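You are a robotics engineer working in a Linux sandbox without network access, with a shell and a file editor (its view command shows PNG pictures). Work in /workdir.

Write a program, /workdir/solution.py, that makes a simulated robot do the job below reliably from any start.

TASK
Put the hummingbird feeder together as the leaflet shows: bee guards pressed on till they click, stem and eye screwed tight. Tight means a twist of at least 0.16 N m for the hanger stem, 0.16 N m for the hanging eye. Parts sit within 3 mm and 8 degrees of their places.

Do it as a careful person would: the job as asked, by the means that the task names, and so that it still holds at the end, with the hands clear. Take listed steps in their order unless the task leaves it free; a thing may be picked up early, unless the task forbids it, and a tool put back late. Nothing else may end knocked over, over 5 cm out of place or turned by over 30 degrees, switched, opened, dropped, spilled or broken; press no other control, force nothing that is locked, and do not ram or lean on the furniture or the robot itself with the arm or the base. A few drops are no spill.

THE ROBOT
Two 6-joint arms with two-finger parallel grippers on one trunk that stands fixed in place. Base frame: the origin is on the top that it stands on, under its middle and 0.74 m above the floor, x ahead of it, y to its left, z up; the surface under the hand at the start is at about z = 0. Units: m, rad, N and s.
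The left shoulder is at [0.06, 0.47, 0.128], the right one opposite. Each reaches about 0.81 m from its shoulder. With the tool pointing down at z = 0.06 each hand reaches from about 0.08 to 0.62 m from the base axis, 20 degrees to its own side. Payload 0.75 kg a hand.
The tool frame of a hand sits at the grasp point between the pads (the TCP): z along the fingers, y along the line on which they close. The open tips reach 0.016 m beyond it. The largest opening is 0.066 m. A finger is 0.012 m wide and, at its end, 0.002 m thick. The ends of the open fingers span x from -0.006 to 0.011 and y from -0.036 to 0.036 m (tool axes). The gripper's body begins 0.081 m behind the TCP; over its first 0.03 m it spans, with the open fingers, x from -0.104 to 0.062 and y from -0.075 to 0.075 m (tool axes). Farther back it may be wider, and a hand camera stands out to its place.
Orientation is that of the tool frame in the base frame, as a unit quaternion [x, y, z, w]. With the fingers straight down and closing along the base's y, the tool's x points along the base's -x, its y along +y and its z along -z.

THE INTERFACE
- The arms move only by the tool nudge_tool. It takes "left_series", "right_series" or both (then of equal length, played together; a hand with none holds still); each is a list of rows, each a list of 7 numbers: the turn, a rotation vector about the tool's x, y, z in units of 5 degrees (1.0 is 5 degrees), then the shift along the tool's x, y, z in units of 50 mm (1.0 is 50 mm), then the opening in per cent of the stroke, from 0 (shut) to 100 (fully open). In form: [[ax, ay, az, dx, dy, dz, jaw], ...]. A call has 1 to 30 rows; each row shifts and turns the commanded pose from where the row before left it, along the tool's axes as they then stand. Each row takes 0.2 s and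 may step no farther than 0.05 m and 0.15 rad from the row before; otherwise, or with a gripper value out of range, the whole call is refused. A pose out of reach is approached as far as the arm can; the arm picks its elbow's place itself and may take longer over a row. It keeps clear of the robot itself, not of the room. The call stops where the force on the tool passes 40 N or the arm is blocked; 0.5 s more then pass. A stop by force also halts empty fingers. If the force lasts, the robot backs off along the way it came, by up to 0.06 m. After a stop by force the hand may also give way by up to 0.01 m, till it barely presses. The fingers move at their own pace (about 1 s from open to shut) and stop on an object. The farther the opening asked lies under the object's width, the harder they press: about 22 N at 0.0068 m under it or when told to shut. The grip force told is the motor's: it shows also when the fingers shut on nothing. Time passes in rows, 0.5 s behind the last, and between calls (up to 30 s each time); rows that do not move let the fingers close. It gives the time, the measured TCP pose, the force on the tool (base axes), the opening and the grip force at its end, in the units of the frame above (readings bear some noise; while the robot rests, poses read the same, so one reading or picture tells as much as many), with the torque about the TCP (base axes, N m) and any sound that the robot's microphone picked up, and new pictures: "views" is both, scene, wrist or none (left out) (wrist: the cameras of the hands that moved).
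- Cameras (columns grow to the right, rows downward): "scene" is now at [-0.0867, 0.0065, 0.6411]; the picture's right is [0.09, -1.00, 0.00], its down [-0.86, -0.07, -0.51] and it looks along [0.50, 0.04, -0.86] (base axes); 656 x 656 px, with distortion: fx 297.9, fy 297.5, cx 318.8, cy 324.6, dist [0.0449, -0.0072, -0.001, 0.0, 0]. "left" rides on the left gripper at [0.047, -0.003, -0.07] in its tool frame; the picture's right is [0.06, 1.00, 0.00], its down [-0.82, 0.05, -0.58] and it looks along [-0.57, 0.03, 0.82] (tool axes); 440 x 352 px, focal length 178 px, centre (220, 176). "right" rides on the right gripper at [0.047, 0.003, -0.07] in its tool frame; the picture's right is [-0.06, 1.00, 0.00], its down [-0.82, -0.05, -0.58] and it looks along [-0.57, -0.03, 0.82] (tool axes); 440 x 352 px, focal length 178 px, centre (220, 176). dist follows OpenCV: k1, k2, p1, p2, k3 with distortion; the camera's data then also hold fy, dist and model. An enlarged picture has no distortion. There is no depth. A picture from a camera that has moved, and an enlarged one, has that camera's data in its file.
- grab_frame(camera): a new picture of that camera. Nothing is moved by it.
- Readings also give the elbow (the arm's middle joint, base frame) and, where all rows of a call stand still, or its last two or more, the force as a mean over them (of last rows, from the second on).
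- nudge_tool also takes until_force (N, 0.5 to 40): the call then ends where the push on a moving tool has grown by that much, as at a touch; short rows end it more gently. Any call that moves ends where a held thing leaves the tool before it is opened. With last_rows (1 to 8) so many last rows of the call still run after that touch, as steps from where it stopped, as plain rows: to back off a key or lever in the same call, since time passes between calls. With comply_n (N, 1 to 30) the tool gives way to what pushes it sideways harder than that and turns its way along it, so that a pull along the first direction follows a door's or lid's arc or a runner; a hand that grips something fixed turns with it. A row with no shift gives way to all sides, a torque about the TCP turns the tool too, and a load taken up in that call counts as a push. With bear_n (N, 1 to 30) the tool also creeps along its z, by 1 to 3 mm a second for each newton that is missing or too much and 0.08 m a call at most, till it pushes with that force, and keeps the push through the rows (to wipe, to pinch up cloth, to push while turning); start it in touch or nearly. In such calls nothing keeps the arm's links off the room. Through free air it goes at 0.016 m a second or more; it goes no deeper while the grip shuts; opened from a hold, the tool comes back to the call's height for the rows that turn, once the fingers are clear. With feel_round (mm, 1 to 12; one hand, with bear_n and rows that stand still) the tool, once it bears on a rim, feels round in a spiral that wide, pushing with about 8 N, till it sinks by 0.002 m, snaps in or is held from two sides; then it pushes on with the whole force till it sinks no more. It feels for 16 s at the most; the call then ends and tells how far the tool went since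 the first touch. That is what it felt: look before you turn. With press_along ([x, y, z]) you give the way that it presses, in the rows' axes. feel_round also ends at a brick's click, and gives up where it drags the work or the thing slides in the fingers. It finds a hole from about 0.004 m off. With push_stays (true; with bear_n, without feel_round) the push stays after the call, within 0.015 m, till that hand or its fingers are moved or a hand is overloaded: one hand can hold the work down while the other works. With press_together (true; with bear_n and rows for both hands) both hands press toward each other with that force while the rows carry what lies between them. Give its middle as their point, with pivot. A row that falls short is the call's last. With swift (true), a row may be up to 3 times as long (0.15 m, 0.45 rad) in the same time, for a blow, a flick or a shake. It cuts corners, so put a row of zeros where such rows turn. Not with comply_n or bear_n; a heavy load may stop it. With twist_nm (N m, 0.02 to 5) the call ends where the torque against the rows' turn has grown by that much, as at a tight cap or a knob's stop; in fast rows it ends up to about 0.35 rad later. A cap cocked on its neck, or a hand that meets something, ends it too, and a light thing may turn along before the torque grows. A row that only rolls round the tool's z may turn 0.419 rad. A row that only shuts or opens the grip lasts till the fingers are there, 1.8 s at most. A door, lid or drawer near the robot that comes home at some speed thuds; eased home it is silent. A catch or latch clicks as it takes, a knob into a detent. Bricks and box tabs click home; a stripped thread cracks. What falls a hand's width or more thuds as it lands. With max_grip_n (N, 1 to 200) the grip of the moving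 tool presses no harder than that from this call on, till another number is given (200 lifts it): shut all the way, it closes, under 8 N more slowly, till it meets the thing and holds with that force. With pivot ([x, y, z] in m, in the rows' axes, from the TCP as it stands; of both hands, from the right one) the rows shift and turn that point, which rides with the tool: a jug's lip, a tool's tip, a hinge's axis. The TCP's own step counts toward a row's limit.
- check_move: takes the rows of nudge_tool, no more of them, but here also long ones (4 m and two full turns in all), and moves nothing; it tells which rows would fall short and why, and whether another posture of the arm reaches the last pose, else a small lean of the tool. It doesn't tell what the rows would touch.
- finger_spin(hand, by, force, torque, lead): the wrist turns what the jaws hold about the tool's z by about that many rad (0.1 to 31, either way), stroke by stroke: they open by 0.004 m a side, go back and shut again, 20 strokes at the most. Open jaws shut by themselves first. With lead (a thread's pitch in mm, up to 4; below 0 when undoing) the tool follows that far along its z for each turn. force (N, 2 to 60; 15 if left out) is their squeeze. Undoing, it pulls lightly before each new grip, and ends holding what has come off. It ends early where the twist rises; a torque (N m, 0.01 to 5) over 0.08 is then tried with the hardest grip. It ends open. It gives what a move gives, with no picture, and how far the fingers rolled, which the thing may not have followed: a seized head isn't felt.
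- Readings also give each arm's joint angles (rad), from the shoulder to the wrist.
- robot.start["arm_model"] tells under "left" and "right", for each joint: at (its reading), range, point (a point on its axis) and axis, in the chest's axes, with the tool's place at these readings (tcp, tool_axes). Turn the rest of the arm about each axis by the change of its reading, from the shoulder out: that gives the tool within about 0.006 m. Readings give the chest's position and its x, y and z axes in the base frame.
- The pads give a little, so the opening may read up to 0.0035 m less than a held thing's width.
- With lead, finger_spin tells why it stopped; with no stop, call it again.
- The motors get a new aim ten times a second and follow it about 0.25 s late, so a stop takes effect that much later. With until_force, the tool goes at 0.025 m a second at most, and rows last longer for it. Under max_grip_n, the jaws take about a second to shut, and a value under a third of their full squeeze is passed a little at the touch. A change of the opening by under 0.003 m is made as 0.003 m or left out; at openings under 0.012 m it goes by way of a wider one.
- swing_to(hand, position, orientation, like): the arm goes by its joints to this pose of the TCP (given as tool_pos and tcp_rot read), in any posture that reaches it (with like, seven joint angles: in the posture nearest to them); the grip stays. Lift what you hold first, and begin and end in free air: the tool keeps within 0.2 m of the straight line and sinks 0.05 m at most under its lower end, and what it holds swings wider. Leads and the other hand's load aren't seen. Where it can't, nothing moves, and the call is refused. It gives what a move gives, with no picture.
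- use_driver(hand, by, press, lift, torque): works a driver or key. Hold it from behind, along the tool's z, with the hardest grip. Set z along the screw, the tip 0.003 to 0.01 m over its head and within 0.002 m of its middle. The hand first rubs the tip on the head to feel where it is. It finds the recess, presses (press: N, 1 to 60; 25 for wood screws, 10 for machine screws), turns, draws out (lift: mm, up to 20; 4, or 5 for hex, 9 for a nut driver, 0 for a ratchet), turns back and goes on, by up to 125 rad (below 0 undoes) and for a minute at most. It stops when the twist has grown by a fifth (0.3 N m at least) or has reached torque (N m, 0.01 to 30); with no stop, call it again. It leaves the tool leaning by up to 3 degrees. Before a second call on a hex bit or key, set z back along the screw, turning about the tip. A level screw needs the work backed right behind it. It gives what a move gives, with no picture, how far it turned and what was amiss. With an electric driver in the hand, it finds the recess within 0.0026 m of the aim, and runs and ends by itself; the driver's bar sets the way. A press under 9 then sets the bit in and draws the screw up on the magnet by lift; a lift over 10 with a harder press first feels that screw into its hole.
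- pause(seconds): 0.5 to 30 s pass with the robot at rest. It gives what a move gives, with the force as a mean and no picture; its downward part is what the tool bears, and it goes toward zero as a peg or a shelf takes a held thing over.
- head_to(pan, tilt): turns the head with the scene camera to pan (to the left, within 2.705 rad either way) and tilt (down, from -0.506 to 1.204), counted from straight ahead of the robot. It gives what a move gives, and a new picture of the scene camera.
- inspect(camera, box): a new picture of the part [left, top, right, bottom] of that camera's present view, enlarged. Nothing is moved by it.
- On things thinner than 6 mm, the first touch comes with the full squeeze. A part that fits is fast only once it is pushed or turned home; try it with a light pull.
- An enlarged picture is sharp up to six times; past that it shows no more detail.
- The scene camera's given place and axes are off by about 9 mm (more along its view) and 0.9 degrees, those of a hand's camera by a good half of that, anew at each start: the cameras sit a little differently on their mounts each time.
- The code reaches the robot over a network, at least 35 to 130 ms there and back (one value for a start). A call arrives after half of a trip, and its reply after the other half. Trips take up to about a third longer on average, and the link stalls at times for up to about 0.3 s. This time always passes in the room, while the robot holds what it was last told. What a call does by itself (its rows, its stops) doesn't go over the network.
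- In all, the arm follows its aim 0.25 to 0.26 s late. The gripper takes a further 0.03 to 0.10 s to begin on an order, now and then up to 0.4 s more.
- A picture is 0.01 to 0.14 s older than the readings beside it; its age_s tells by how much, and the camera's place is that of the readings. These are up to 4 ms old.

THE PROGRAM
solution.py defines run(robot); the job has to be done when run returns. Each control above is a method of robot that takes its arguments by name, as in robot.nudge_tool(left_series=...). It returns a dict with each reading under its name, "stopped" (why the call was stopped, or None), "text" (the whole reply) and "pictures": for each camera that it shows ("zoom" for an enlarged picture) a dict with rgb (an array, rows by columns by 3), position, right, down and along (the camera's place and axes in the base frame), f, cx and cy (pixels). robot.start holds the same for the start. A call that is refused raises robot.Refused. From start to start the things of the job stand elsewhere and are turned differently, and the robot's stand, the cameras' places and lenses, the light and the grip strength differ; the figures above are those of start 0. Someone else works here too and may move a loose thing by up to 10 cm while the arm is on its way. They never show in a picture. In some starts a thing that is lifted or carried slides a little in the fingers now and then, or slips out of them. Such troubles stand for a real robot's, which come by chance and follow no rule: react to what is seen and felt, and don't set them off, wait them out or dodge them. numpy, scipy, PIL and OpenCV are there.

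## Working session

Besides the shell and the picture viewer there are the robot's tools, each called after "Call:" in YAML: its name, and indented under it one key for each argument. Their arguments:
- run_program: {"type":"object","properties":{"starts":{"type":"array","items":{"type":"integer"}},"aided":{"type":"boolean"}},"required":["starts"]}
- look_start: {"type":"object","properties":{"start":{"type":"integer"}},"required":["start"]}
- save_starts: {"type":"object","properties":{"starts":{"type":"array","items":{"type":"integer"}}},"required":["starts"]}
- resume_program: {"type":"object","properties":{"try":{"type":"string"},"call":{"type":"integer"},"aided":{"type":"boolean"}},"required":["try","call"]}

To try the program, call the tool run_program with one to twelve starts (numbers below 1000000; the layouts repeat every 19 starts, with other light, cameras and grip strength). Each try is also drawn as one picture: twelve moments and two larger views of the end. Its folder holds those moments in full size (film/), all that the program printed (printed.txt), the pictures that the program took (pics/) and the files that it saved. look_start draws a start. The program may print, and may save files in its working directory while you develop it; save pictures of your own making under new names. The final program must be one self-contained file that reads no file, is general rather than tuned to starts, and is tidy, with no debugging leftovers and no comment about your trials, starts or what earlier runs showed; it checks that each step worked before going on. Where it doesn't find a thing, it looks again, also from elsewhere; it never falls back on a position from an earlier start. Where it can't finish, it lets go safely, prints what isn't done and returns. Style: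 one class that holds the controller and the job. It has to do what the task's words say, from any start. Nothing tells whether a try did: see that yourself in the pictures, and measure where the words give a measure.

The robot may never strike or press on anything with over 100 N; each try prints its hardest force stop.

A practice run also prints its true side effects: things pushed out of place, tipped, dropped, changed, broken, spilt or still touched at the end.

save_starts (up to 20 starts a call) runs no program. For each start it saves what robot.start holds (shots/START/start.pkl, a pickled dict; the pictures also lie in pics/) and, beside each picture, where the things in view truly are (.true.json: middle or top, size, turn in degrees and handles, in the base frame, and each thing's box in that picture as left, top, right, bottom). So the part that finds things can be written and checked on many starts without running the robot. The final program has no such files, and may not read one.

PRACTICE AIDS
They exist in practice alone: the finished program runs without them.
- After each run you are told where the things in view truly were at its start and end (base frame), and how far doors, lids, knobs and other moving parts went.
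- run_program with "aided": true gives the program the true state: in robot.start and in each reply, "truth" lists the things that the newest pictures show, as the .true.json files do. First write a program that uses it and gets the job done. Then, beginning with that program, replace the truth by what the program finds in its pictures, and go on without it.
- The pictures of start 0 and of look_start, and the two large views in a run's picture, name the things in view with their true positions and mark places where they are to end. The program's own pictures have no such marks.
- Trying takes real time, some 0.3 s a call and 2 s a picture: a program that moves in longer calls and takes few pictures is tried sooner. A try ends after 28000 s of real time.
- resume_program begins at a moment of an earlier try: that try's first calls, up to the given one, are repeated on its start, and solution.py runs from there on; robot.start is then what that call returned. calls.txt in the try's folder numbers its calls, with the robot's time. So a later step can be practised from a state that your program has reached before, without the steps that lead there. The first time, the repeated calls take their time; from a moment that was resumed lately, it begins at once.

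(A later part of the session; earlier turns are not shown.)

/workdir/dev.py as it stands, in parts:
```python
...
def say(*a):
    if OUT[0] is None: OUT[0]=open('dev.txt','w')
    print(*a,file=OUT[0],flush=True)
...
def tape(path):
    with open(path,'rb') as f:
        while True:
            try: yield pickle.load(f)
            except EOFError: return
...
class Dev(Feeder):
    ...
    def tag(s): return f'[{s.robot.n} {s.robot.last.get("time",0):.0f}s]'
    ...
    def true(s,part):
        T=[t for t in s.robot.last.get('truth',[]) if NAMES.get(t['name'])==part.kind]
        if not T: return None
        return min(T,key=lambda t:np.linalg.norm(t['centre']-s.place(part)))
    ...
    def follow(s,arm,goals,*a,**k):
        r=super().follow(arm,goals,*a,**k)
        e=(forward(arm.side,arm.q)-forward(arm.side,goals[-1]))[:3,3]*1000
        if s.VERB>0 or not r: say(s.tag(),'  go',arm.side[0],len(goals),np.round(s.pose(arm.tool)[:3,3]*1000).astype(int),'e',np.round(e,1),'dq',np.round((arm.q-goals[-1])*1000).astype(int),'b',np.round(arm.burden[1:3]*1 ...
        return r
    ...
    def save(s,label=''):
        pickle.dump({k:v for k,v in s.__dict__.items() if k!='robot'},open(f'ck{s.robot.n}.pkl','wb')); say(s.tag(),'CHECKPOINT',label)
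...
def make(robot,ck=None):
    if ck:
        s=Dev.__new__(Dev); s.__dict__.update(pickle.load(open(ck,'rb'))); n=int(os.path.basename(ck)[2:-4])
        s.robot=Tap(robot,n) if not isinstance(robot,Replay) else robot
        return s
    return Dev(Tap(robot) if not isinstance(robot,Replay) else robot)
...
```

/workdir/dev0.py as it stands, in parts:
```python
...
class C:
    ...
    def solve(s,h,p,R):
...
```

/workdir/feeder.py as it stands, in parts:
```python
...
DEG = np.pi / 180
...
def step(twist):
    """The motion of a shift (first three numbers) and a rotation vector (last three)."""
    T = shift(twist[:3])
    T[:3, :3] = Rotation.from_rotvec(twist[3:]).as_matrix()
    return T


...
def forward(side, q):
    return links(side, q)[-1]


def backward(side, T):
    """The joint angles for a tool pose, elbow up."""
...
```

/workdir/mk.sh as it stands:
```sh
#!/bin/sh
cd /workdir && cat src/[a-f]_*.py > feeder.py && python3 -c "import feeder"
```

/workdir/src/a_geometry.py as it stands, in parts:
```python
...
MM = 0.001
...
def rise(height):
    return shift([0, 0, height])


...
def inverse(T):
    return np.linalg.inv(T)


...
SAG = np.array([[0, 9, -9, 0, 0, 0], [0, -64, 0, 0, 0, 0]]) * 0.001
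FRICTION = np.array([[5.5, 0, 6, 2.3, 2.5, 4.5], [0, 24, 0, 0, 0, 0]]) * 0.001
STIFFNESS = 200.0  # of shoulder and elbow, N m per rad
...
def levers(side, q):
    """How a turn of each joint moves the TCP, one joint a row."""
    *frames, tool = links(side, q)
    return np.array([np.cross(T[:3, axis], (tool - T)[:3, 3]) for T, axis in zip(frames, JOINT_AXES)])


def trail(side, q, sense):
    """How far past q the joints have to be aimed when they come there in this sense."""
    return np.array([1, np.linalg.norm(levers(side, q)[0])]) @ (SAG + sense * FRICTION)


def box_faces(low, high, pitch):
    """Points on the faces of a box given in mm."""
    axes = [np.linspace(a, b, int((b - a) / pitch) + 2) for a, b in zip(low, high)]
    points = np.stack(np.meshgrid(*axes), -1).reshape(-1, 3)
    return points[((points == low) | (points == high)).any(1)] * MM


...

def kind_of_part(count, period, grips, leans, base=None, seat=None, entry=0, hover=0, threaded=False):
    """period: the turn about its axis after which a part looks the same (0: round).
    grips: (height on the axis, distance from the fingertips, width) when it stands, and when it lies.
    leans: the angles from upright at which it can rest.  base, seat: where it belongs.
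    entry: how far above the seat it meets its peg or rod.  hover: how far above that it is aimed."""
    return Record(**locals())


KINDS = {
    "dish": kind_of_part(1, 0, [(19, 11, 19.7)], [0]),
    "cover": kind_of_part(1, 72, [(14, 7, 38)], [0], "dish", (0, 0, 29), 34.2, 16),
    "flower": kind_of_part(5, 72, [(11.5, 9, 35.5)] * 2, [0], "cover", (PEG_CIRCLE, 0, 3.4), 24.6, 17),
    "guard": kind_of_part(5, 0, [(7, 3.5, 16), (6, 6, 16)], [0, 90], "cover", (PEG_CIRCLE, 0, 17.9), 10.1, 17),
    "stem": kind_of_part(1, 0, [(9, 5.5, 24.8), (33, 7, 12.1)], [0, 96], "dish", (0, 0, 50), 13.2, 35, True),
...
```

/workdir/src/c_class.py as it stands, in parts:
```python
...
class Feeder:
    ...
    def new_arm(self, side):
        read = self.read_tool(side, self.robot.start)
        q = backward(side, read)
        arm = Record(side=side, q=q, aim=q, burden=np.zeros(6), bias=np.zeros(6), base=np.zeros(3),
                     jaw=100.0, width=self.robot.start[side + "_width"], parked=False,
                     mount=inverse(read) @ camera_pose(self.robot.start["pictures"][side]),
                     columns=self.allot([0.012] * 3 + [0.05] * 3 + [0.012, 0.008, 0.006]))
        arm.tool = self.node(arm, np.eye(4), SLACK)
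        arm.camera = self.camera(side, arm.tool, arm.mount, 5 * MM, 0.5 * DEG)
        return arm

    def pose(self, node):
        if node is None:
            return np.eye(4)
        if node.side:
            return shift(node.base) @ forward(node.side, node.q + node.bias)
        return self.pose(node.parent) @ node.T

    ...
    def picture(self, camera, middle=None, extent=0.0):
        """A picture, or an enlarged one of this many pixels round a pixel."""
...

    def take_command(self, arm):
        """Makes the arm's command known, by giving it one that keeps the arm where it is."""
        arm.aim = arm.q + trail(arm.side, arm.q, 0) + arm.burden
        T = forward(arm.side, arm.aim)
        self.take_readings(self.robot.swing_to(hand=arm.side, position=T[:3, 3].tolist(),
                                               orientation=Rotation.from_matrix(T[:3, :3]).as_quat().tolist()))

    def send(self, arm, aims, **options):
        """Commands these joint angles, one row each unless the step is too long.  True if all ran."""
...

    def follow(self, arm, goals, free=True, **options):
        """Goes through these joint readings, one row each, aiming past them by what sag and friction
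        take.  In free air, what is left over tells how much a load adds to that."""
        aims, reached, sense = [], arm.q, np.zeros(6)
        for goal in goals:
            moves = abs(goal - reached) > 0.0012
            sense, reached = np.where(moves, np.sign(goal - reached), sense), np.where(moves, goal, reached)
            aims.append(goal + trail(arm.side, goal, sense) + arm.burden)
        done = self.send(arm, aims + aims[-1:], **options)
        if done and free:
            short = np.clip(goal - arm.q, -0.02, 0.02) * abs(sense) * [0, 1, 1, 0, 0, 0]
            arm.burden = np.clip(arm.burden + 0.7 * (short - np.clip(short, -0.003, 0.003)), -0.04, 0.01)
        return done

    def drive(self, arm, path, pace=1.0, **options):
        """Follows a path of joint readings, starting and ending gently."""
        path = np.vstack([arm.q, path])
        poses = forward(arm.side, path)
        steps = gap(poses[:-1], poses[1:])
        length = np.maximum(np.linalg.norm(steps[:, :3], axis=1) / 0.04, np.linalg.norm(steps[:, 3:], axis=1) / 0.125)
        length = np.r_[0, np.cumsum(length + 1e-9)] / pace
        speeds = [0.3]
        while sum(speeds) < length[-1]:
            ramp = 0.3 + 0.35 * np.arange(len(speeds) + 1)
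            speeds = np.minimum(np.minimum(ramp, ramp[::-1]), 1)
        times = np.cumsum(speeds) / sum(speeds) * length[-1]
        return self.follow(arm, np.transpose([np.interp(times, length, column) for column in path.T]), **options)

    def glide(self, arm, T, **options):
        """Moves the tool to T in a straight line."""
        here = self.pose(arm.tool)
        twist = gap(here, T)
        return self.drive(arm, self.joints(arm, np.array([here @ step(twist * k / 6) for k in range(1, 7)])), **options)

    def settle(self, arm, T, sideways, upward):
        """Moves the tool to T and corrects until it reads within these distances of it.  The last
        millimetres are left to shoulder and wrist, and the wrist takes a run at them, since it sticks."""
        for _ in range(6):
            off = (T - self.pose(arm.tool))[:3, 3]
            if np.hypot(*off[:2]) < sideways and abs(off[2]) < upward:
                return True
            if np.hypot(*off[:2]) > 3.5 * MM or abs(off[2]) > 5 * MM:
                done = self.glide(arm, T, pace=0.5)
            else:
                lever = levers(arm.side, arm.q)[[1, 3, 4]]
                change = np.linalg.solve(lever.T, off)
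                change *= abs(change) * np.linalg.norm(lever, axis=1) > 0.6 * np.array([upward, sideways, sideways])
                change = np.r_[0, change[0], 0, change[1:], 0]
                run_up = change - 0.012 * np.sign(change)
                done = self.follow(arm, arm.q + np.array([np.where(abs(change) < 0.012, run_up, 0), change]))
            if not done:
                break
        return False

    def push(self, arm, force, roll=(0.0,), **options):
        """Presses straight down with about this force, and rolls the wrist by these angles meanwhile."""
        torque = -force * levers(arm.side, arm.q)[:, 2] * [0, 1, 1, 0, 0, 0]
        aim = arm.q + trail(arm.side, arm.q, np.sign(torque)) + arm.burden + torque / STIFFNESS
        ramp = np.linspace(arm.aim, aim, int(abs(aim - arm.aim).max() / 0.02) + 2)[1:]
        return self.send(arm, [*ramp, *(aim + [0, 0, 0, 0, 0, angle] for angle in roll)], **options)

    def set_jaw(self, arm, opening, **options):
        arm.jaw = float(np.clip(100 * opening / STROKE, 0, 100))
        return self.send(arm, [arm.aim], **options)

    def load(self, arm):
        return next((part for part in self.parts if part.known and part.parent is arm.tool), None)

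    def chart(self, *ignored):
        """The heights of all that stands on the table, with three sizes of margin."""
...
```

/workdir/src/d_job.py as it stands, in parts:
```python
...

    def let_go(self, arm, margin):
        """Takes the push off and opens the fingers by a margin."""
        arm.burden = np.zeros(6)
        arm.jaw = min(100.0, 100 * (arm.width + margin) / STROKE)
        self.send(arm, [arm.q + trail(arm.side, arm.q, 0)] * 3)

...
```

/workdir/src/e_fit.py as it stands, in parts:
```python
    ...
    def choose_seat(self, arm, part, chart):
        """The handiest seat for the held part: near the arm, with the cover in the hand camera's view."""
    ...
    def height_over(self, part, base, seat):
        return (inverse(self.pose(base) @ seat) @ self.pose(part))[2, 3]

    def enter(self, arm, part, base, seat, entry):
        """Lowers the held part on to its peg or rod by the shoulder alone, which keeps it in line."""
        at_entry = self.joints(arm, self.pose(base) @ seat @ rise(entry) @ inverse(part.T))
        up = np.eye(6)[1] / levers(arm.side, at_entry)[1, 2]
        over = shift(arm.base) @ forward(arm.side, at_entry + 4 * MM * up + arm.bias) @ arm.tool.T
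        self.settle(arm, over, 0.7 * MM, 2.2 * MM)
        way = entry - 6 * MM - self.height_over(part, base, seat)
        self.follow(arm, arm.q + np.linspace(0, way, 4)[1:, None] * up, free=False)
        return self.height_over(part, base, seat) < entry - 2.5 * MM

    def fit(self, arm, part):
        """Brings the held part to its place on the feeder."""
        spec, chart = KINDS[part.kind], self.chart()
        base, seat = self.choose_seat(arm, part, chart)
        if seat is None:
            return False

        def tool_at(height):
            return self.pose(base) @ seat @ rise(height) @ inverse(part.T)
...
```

```bash
cd /workdir; cat > lagview2.py <<'E'
import sys,glob; sys.path.insert(0,'/workdir')
from dev import *
ck=pickle.load(open(sys.argv[1],'rb')); n0=int(os.path.basename(sys.argv[1])[2:-4]); hi=int(sys.argv[3])
cmd={a.side:forward(a.side,a.aim) for a in ck['arms']}; prev=None
for name,kw,r,n in tape(sys.argv[2]+'/tape.pkl'):
    if not isinstance(r,dict) or n<=n0 or n>hi or name!='nudge_tool': continue
    for h in ('left','right'):
        rows=kw.get(h+'_series',[])
        if not rows: continue
        A=[]
        for row in rows:
            row=np.array(row); cmd[h]=cmd[h]@step(np.r_[row[3:6]*.05,row[:3]*5*DEG]); A.append(backward(h,cmd[h]))
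        j=np.array(r[h+'_joint angles'])[[0,1,3,4,5,6]]*([1]*6 if h=='right' else [-1,1,1,-1,1,-1])+np.array([0,-2,2,0,0,0])*.001
        if prev is None: prev=j; base=j
        print(n,len(rows),'aim0',np.round((A[0]-base)*1000)[:5],'aim',np.round((A[-1]-base)*1000)[:5],'q',np.round((j-base)*1000)[:5],'p',np.array(r[h+'_tool_pos'])*1000)
E
python3 lagview2.py runs/016_start12/ck175.pkl runs/016_start12 202
```

```text
176 3 aim0 [ -0. -42. -18.   3.   3.] aim [ -0.  -6. -18.   3.   3.] q [0. 0. 0. 0. 0.] p [256.6 -14.3  88.6]
177 3 aim0 [  1. -20. -18.   0. -11.] aim [  1. -20. -18.   0.   6.] q [ 0.  0.  0. -5. -4.] p [257.9 -14.3  88.5]
178 3 aim0 [ -0. -19. -20. -13.  -9.] aim [ -0. -19. -20.   3.   8.] q [ 0. -1. -2. -5.  5.] p [257.4 -15.7  88.5]
179 3 aim0 [  0. -19. -19. -13.   6.] aim [  0. -19. -19.   3.   6.] q [ 0. -1. -2. -2.  1.] p [257.2 -15.2  88.7]
180 3 aim0 [ -0. -42. -18. -13.   3.] aim [ -0.  -6. -18.   4.   3.] q [ 0.  0. -2. -2. -2.] p [257.4 -14.2  88.6]
181 3 aim0 [  1. -19. -19. -16. -10.] aim [  1. -19. -19.   1.   7.] q [ 0.  0. -2. -3.  1.] p [257.2 -15.   88.5]
182 4 aim0 [ -0.  -2. -19.  -2.   3.] aim [ -0.   8. -19.  -2.   3.] q [ 0.  7. -2. -3. -2.] p [257.7 -14.5  85. ]
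183 2 aim0 [ -0. -32. -18.  -4.  -3.] aim [ -0. -32. -18.  -4.  -3.] q [ 0.  4. -3. -5. -7.] p [258.7 -13.2  87.4]
184 3 aim0 [  0. -16. -21. -14.  -7.] aim [  0. -16. -21.   3.   9.] q [ 0.  2. -3. -7.  5.] p [257.8 -15.6  87.8]
185 3 aim0 [ -0. -16. -21. -13.   7.] aim [ -0. -16. -21.   3.   7.] q [ 0.  2. -3. -3.  1.] p [257.3 -14.8  87.9]
186 3 aim0 [ -1. -17. -21. -12.  -8.] aim [ -1. -17. -21.   5.   9.] q [ 0.  2. -3. -5.  5.] p [257.5 -15.2  88. ]
187 3 aim0 [  0. -17. -21. -14.  -7.] aim [  0. -17. -21.   2.  10.] q [ 0.  2. -3. -3.  5.] p [257.2 -15.   88.1]
188 3 aim0 [ -0. -17. -22. -13.  -6.] aim [ -0. -17. -22.   4.  11.] q [ 0.  2. -5. -2.  3.] p [257.1 -14.2  88.2]
189 3 aim0 [ -0. -17. -22.   1.  -6.] aim [ -0. -17. -22.   1.  11.] q [ 0.  2. -5.  0.  5.] p [257.  -14.5  88.2]
190 4 aim0 [  0.   0. -22.  -1.   5.] aim [  0.  10. -22.  -1.   5.] q [ 0.  9. -7. -2.  3.] p [257.1 -14.2  85. ]
191 2 aim0 [  0. -28. -25.  -0.   5.] aim [  0. -28. -25.  -0.   5.] q [ 0.  6. -7. -3. -2.] p [258.5 -13.4  86.9]
192 3 aim0 [ -1. -13. -25.  -3.  -5.] aim [ -1. -13. -25.  -3.  12.] q [ 0.  6. -7. -5.  5.] p [258.2 -14.9  87.4]
193 3 aim0 [ -1. -14. -24. -16.  -6.] aim [ -1. -14. -24.   0.  11.] q [ 0.  6. -7. -3. 14.] p [257.  -16.   87.6]
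194 3 aim0 [ -1. -14. -25.  -2.  25.] aim [ -1. -14. -25.  -2.   8.] q [  0.   6. -10.  -5.  14.] p [257.8 -15.7  88.1]
195 3 aim0 [ -1. -14. -27. -16.  27.] aim [ -1. -14. -27.   1.  10.] q [  0.   6. -10.  -5.  15.] p [257.7 -15.8  88.3]
196 3 aim0 [ -1. -14. -26. -16.  26.] aim [ -1. -15. -26.   1.   9.] q [  0.   6. -10.  -7.  10.] p [258.5 -15.   88.5]
197 3 aim0 [ -1. -14. -28. -16.  -1.] aim [ -1. -14. -28.   1.  16.] q [  0.   6. -10.  -9.  12.] p [258.9 -15.6  88.6]
198 4 aim0 [ -1.   2. -26.  -9.  11.] aim [ -1.  13. -26.  -9.  11.] q [  0.  13. -12.  -7.   8.] p [258.6 -14.7  85.1]
199 2 aim0 [ -0. -26. -29.  -7.   9.] aim [ -0. -26. -29.  -7.   9.] q [  0.   7. -12. -10.   5.] p [259.6 -14.1  87.4]
200 2 aim0 [  6. -32.  -9.   6.  -1.] aim [  6. -32.  -9.   6.  -1.] q [ 0.  4. -3. -2. -2.] p [257.4 -14.3  86.9]
201 3 aim0 [  0. -17. -18.  -9.  -6.] aim [  0. -17. -18.   7.  11.] q [ 1.  4. -3.  5.  8.] p [255.1 -15.2  87.2]
202 4 aim0 [  1.  -0. -19.   6.  10.] aim [  1.   8. -19.   6.  10.] q [ 0. 16. -3. -2.  3.] p [256.7 -15.4  81.3]
```

```bash
cd /workdir; python3 - <<'E'
def sub(path,old,new):
    s=open(path).read(); assert old in s,old; open(path,'w').write(s.replace(old,new,1))
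C='src/c_class.py'; s=open(C).read()
i=s.index('    def follow('); j=s.index('    def drive(')
s=s[:i]+'''    def follow(self, arm, goals, **options):
        """Goes through these joint readings, one row each, aiming past them by what sag and friction take."""
        aims, reached, sense = [], arm.q, np.zeros(6)
        for goal in goals:
            moves = abs(goal - reached) > 0.0012
            sense, reached = np.where(moves, np.sign(goal - reached), sense), np.where(moves, goal, reached)
            aims.append(self.aim_for(arm, goal, sense))
        return self.send(arm, aims + aims[-1:], **options)

'''+s[j:]
i=s.index('    def settle('); j=s.index('    def set_jaw(')
s=s[:i]+'''    def settle(self, arm, T, sideways, upward):
        """Moves the tool to T and corrects until it reads within these distances of it.  The last
        millimetres are left to shoulder and wrist; a joint that sticks is urged on harder."""
        urge = np.zeros(6)
        for _ in range(5):
            off, before = (T - self.pose(arm.tool))[:3, 3], arm.q
            if np.hypot(*off[:2]) < sideways and abs(off[2]) < upward:
                return True
            if np.hypot(*off[:2]) > 4 * MM or abs(off[2]) > 8 * MM:
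                done = self.glide(arm, T, pace=0.5)
            else:
                change = self.fine_move(arm, off, [upward, sideways, sideways])
                done = self.follow(arm, [arm.q + change + urge * np.sign(change)])
                urge = np.where(abs(arm.q - before) < 0.4 * abs(change), urge + 0.003, 0)
            if not done:
                break
        return False

    def fine_move(self, arm, offset, tolerances):
        """The turns of shoulder and wrist that shift the tool, less those too small to be worth it."""
        lever = levers(arm.side, arm.q)[[1, 3, 4]]
        change = np.linalg.solve(lever.T, offset)
        change *= abs(change) * np.linalg.norm(lever, axis=1) > 0.6 * np.array(tolerances)
        return np.r_[0, change[0], 0, change[1:], 0]

    def push(self, arm, force):
        """Presses straight down with about this force."""
        aim = self.aim_for(arm, arm.q, np.array([0, 1, 1, 0, 0, 0]), force)
        return self.send(arm, np.linspace(arm.aim, aim, int(abs(aim - arm.aim).max() / 0.02) + 2)[1:])

'''+s[j:]
s=s.replace('''    def take_command(self, arm):''','''    def aim_for(self, arm, q, sense=0, force=0.0):
        """Where to aim the joints so that, coming in this sense, they stop at q and press down so hard."""
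        lever, held = levers(arm.side, q), self.load(arm)
        force -= KINDS[held.kind].weight if held else 0
        return (q + np.array([1, np.linalg.norm(lever[0])]) @ (SAG + sense * FRICTION)
                - force * lever[:, 2] * [0, 1, 1, 0, 0, 0] / STIFFNESS)

    def take_command(self, arm):''').replace("arm.q + trail(arm.side, arm.q, 0) + arm.burden","self.aim_for(arm, arm.q)").replace(" burden=np.zeros(6),","")
open(C,'w').write(s)
A='src/a_geometry.py'; s=open(A).read()
i=s.index('def trail('); j=s.index('def box_faces')
s=s[:i]+s[j:]
s=s.replace("def kind_of_part(count, period, grips,","def kind_of_part(count, weight, period, grips,").replace('"""period: the turn','"""weight: in N.  period: the turn')
for k,w in (('dish',2.5),('cover',1.2),('flower',0),('guard',0),('stem',0.8),('moat',0.2),('eye',0.3)):
    import re
    s=re.sub(r'"%s": kind_of_part\((\d), '%k,lambda m:'"%s": kind_of_part(%s, %s, '%(k,m.group(1),w),s)
s=s.replace("FRICTION = np.array([[5.5, 0, 6, 2.3, 2.5, 4.5]","FRICTION = np.array([[6, 0, 6, 3.5, 3, 5]")
open(A,'w').write(s)
sub('src/d_job.py','''        arm.burden = np.zeros(6)
''','')
sub('src/d_job.py','arm.q + trail(arm.side, arm.q, 0)','self.aim_for(arm, arm.q)')
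for f in ('src/d_job.py','src/e_fit.py'):
    s=open(f).read().replace(', free=False',''); open(f,'w').write(s)
s=open('src/e_fit.py').read()
i=s.index('    def enter('); j=s.index('    def fit(')
s=s[:i]+'''    def enter(self, arm, part, base, seat, entry):
        """Lowers the held part on to its peg or rod by the shoulder alone, which keeps it in line.
        If it stands on the tip, the wrist slides it about under a light push until it drops."""
        goal = self.pose(base) @ seat @ rise(entry) @ inverse(part.T)
        self.settle(arm, rise(3.5 * MM) @ goal, 1.0 * MM, 2 * MM)
        way = entry - 6 * MM - self.height_over(part, base, seat)
        down = np.eye(6)[1] * way / levers(arm.side, arm.q)[1, 2]
        self.follow(arm, arm.q + np.linspace(0, 1, 4)[1:, None] * down)
        for k in range(12):
            if self.height_over(part, base, seat) < entry - 2.3 * MM:
                return True
            spiral = 0.45 * MM * np.sqrt(k) * np.array([np.cos(2.4 * k), np.sin(2.4 * k)])
            change = self.fine_move(arm, np.r_[(goal - self.pose(arm.tool))[:2, 3] + spiral, 0], [1, 0.4 * MM, 0.4 * MM])
            aim = self.aim_for(arm, arm.q + change, np.sign(change) * 1.8 + [0, 1, 1, 0, 0, 0], 3.0)
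            self.send(arm, [aim, aim])
        return False

'''+s[j:]
open('src/e_fit.py','w').write(s)
sub('dev.py',",'b',np.round(arm.burden[1:3]*1000).astype(int)","")
sub('dev.py','''    def let_go(''','''    def fine_move(s,arm,off,tol):
        r=super().fine_move(arm,off,tol)
        if tol[0]==1: say(s.tag(),'  seek',off[:2]*1000,'z %.1f'%(s.pose(arm.tool)[2,3]*1000),'F',s.reply[arm.side+'_contact_force'])
        return r
    def let_go(''')
E
./mk.sh; cat > solution.py <<'E'
import sys; sys.path.insert(0,'/workdir')
from dev import *
def run(robot):
    s=make(robot,'/workdir/runs/016_start12/ck175.pkl'); s.VERB=1
    arm=s.arms[1]; part=s.load(arm); spec=KINDS['stem']; chart=s.chart()
    base,seat=s.choose_seat(arm,part,chart)
    if not s.enter(arm,part,base,seat,spec.entry*MM): return
    s.save('entered')
    def st(tag):
        t=s.true(part); d=s.true(s.dish); c=s.true(s.cover); r=s.reply
        say(s.tag(),tag,'q5 %.3f lag %.3f'%(arm.q[5],arm.aim[5]-arm.q[5]),'off',(s.pose(part)-s.pose(base)@seat)[:3,3]*1000,'F',r['right_contact_force'],'T',r['right_ft_torque'][2],'w',arm.width,'true',t and (t['centre'],t['yaw'],t['tilt']),d and (d['centre'][:2],d['yaw']),c and c['yaw'],r['stopped'] or '')
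    s.push(arm,3); st('pushed'); say('in hand',part.T[:3,3]*1000)
    for stroke in range(6):
        while arm.aim[5]<2.0:
            ok=s.send(arm,[arm.aim+[0,0,0,0,0,.2*k] for k in (1,2,3,4)]); st('roll')
            if abs(s.reply['right_ft_torque'][2])>0.14: s.save('tight'); return
        s.picture(s.scene); st('seen')
        s.let_go(arm,10*MM); s.send(arm,[arm.aim*[1,1,1,1,1,0]+[0,0,0,0,0,-2.7]]); s.set_jaw(arm,0); s.push(arm,3); st('regrip'); s.save()
E
```

```text
(no output)
```

Call:
resume_program:
  try: "016_start12"
  call: 175
  aided: true

```text
start 12: the program ran to its end; ended at 332 s after 50 calls; force stops 0; side effects: feeder cover is still touched; feeder stem is still touched; picture: runs/017_start12/film.png
truly, at the start (base frame, m): feeder dish middle [0.372, 0.002, 0.032], turned -87.0 degrees; feeder cover middle [0.392, 0.373, 0.014], turned 134.0 degrees; feeder flower middle [0.186, -0.172, 0.008], turned 58.0 degrees; feeder flower middle [0.343, -0.305, 0.008], turned -41.0 degrees; feeder flower middle [0.167, -0.347, 0.008], turned 135.0 degrees; feeder flower middle [0.554, 0.107, 0.008], turned 37.0 degrees; feeder flower middle [0.416, -0.405, 0.008], turned 171.0 degrees; ant moat middle [0.362, 0.176, 0.012], turned 17.0 degrees; bee guard middle [0.342, -0.484, 0.008], turned 166.0 degrees; bee guard middle [0.262, -0.12, 0.008], turned 22.0 degrees; bee guard middle [0.295, 0.126, 0.008], turned -169.0 degrees; bee guard middle [0.363, -0.216, 0.008], turned -50.0 degrees; bee guard middle [0.418, -0.33, 0.008], turned 18.0 degrees; hanger stem middle [0.406, -0.135, 0.01], turned 35.0 degrees; hanging eye middle [0.449, -0.248, 0.008], turned -120.0 degrees; hummingbird feeder leaflet middle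 [0.651, -0.261, 0.133], turned -96.0 degrees
truly, at the end (base frame, m): feeder cover middle [0.253, -0.014, 0.044], turned 108.0 degrees; feeder flower middle [0.198, 0.004, 0.042], turned -38.0 degrees; feeder flower middle [0.219, -0.061, 0.041], turned -38.0 degrees; feeder flower middle [0.167, -0.347, 0.008], turned 135.0 degrees; feeder flower middle [0.554, 0.107, 0.008], turned 37.0 degrees; ant moat middle [0.362, 0.176, 0.012], turned 17.0 degrees; bee guard middle [0.219, -0.06, 0.057], turned 29.0 degrees; bee guard middle [0.295, 0.126, 0.008], turned -169.0 degrees; bee guard middle [0.363, -0.216, 0.008], turned -50.0 degrees; hanger stem middle [0.253, -0.013, 0.096], turned -73.0 degrees
```

```bash
cd /workdir; cat runs/017*/dev.txt | cut -c1-200
```

```text
[176 264s]   go r 1 [262   1  88] e [0.2 0.3 1.3] dq [ 1 -3  0 -3 -2  2] F [-0.2, 0.0, -0.2] 
[177 265s]   go r 3 [263   1  84] e [1.1 1.1 6.2] dq [  0 -14   2  -3  -7   0] F [-0.4, -1.6, 4.9] 
[177 265s]   seek [-0.9  -1.01] z 83.8 F [-0.4, -1.6, 4.9]
[178 266s]   seek [0.14 1.26] z 81.5 F [0.4, 0.8, -0.1]
[179 267s] enter stem12 True off [ 0.96 -0.69  8.34] entry 13.2
[179 267s] CHECKPOINT entered
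[180 268s] pushed q5 -2.572 lag 0.001 off [-1.41 -2.2   4.43] F [0.3, 1.6, 3.1] T -0.04 w 0.0235 true ([0.252, -0.013, 0.099], -36.0, 0) None 153.0 
in hand [-1.48  0.03 20.14]
[181 270s] roll q5 -1.785 lag 0.013 off [-1.55 -2.11  4.3 ] F [-1.0, -2.0, 1.2] T 0.07 w 0.0235 true ([0.252, -0.013, 0.099], -81.0, 0) None 152.0 
[182 271s] roll q5 -0.983 lag 0.011 off [-1.74 -0.95  4.37] F [-0.4, -1.5, 2.7] T 0.03 w 0.0235 true ([0.252, -0.012, 0.099], -127.0, 0) None 152.0 
[183 273s] roll q5 -0.182 lag 0.010 off [-0.38 -0.24  3.96] F [-1.1, -1.2, 1.1] T 0.04 w 0.0235 true ([0.253, -0.011, 0.099], -173.0, 0) None 144.0 
[184 274s] roll q5 0.614 lag 0.015 off [-1.03 -1.92  3.81] F [0.0, -1.3, 1.1] T 0.02 w 0.0235 true ([0.253, -0.013, 0.099], 142.0, 0) None 143.0 
[185 276s] roll q5 1.414 lag 0.014 off [ 0.06 -1.76  3.64] F [-0.8, 0.3, 0.7] T 0.04 w 0.0235 true ([0.254, -0.013, 0.098], 96.0, 0) None 143.0 
[186 277s] roll q5 2.218 lag 0.010 off [-0.57 -2.67  3.55] F [-1.0, -1.4, 0.4] T 0.02 w 0.0235 true ([0.253, -0.014, 0.098], 50.0, 0) None 142.0 
[187 277s] seen q5 2.218 lag 0.010 off [-0.57 -2.67  3.55] F [-1.0, -1.4, 0.4] T 0.02 w 0.0235 true ([0.253, -0.014, 0.098], 50.0, 0) None 142.0 
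[187 277s] let_go stem12 at [260.01  -3.27  53.78] lean 0.9 w 0.0235 F [-1.0, -1.4, 0.4]
[191 284s] regrip q5 -2.693 lag -0.001 off [-1.43 -3.18  3.12] F [0.4, 1.3, 7.9] T -0.05 w 0.0235 true ([0.251, -0.015, 0.098], 57.0, 0) None 144.0 
[191 284s] CHECKPOINT 
[192 285s] roll q5 -1.911 lag 0.017 off [-1.28 -3.67  2.89] F [-0.1, -0.4, 7.3] T 0.05 w 0.0235 true ([0.251, -0.014, 0.098], 13.0, 0) None 144.0 
[193 287s] roll q5 -1.106 lag 0.012 off [-1.66 -2.84  2.77] F [-2.2, -2.1, 5.5] T 0.07 w 0.0235 true ([0.251, -0.013, 0.098], -32.0, 0) None 143.0 
[194 288s] roll q5 -0.307 lag 0.013 off [-2.15 -2.1   2.32] F [-1.7, 0.3, 6.0] T 0.05 w 0.0235 true ([0.252, -0.012, 0.098], -78.0, 0) None 142.0 
[195 290s] roll q5 0.491 lag 0.015 off [-3.28 -1.32  2.21] F [-1.2, 0.3, 3.6] T 0.09 w 0.0235 true ([0.252, -0.012, 0.098], -123.0, 0) None 142.0 
[196 291s] roll q5 1.294 lag 0.012 off [-2.91 -1.92  1.9 ] F [-0.8, -0.1, 3.0] T 0.05 w 0.0235 true ([0.252, -0.013, 0.098], -168.0, 0) None 141.0 
[197 292s] roll q5 2.093 lag 0.013 off [-2.23 -2.78  1.76] F [0.1, 0.9, 7.9] T 0.07 w 0.0235 true ([0.252, -0.015, 0.097], 146.0, 0) None 141.0 
[198 292s] seen q5 2.093 lag 0.013 off [-2.23 -2.78  1.76] F [0.1, 0.9, 7.9] T 0.07 w 0.0235 true ([0.252, -0.015, 0.097], 146.0, 0) None 141.0 
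[198 292s] let_go stem12 at [258.35  -3.38  51.98] lean 0.9 w 0.0235 F [0.1, 0.9, 7.9]
[202 299s] regrip q5 -2.698 lag 0.000 off [-2.6  -3.41  1.46] F [1.2, 1.2, 6.6] T -0.02 w 0.0235 true ([0.251, -0.014, 0.098], 149.0, 0) None 142.0 
[202 299s] CHECKPOINT 
[203 301s] roll q5 -1.910 lag 0.012 off [-2.54 -3.64  0.95] F [-0.2, -1.5, 4.9] T 0.08 w 0.0235 true ([0.251, -0.014, 0.097], 105.0, 0) None 142.0 
[204 302s] roll q5 -1.110 lag 0.012 off [-2.43 -3.18  0.82] F [-1.5, -1.8, 2.3] T 0.04 w 0.0235 true ([0.251, -0.014, 0.097], 59.0, 0) None 142.0 
[205 303s] roll q5 -0.310 lag 0.012 off [-2.67 -2.48  0.78] F [-0.5, -1.1, 6.0] T 0.04 w 0.0235 true ([0.251, -0.013, 0.097], 14.0, 0) None 141.0 
[206 305s] roll q5 0.490 lag 0.012 off [-2.82 -2.4   0.36] F [-1.4, -1.2, 3.8] T 0.05 w 0.0235 true ([0.251, -0.013, 0.097], -32.0, 0) None 141.0 
[207 307s] roll q5 1.294 lag 0.009 off [-2.65 -2.    0.26] F [-1.2, 0.7, 3.9] T 0.03 w 0.0235 true ([0.251, -0.013, 0.097], -78.0, 0) None 141.0 
[208 308s] roll q5 2.091 lag 0.011 off [-2.61 -3.41 -0.01] F [-0.7, 1.1, 3.7] T 0.05 w 0.0235 true ([0.251, -0.015, 0.097], -123.0, 0) None 141.0 
[209 308s] seen q5 2.091 lag 0.011 off [-2.61 -3.41 -0.01] F [-0.7, 1.1, 3.7] T 0.05 w 0.0235 true ([0.251, -0.015, 0.097], -124.0, 0) None 141.0 
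[209 308s] let_go stem12 at [257.97  -4.01  50.21] lean 0.9 w 0.0235 F [-0.7, 1.1, 3.7]
[213 314s] regrip q5 -2.701 lag 0.001 off [-3.35 -3.26 -0.65] F [0.5, 2.4, 8.1] T -0.05 w 0.0235 true ([0.25, -0.014, 0.097], -120.0, 0) None 141.0 
[213 314s] CHECKPOINT 
[214 316s] roll q5 -1.907 lag 0.008 off [-3.46 -2.96 -0.94] F [-1.3, -1.3, 5.2] T 0.04 w 0.0235 true ([0.25, -0.014, 0.097], -165.0, 0) None 141.0 
[215 318s] roll q5 -1.115 lag 0.016 off [-3.24 -1.38 -1.03] F [-1.5, -0.7, 3.2] T 0.1 w 0.0235 true ([0.251, -0.013, 0.097], 150.0, 0) None 139.0 
[216 319s] roll q5 -0.313 lag 0.014 off [-2.83 -0.87 -1.04] F [-0.8, 0.1, 4.9] T 0.1 w 0.0235 true ([0.251, -0.012, 0.096], 105.0, 0) None 129.0 
[217 320s] roll q5 0.482 lag 0.019 off [-2.34 -1.54 -1.06] F [-0.3, -0.5, 2.6] T 0.05 w 0.0235 true ([0.251, -0.013, 0.096], 59.0, 0) None 128.0 
[218 322s] roll q5 1.290 lag 0.011 off [-2.26 -1.7  -1.37] F [-0.1, 0.3, 3.6] T 0.05 w 0.0235 true ([0.251, -0.013, 0.096], 13.0, 0) None 128.0 
[219 323s] roll q5 2.085 lag 0.016 off [-2.94 -2.7  -1.27] F [-0.4, 0.4, 2.7] T 0.11 w 0.0235 true ([0.251, -0.014, 0.096], -32.0, 0) None 123.0 
[220 323s] seen q5 2.085 lag 0.016 off [-2.94 -2.7  -1.27] F [-0.4, 0.4, 2.7] T 0.11 w 0.0235 true ([0.251, -0.014, 0.096], -32.0, 0) None 123.0 
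[220 323s] let_go stem12 at [257.63  -3.3   48.96] lean 0.8 w 0.0235 F [-0.4, 0.4, 2.7]
[224 330s] regrip q5 -2.700 lag -0.001 off [-3.64 -2.23 -1.19] F [-0.8, 1.4, 10.1] T -0.03 w 0.0235 true ([0.252, -0.012, 0.096], -28.0, 0) None 123.0 
[224 330s] CHECKPOINT 
[225 331s] roll q5 -1.914 lag 0.013 off [-3.44 -1.68 -1.16] F [0.1, 0.1, 4.4] T 0.16 w 0.0235 true ([0.253, -0.013, 0.096], -73.0, 0) None 108.0 
[225 331s] CHECKPOINT tight
```

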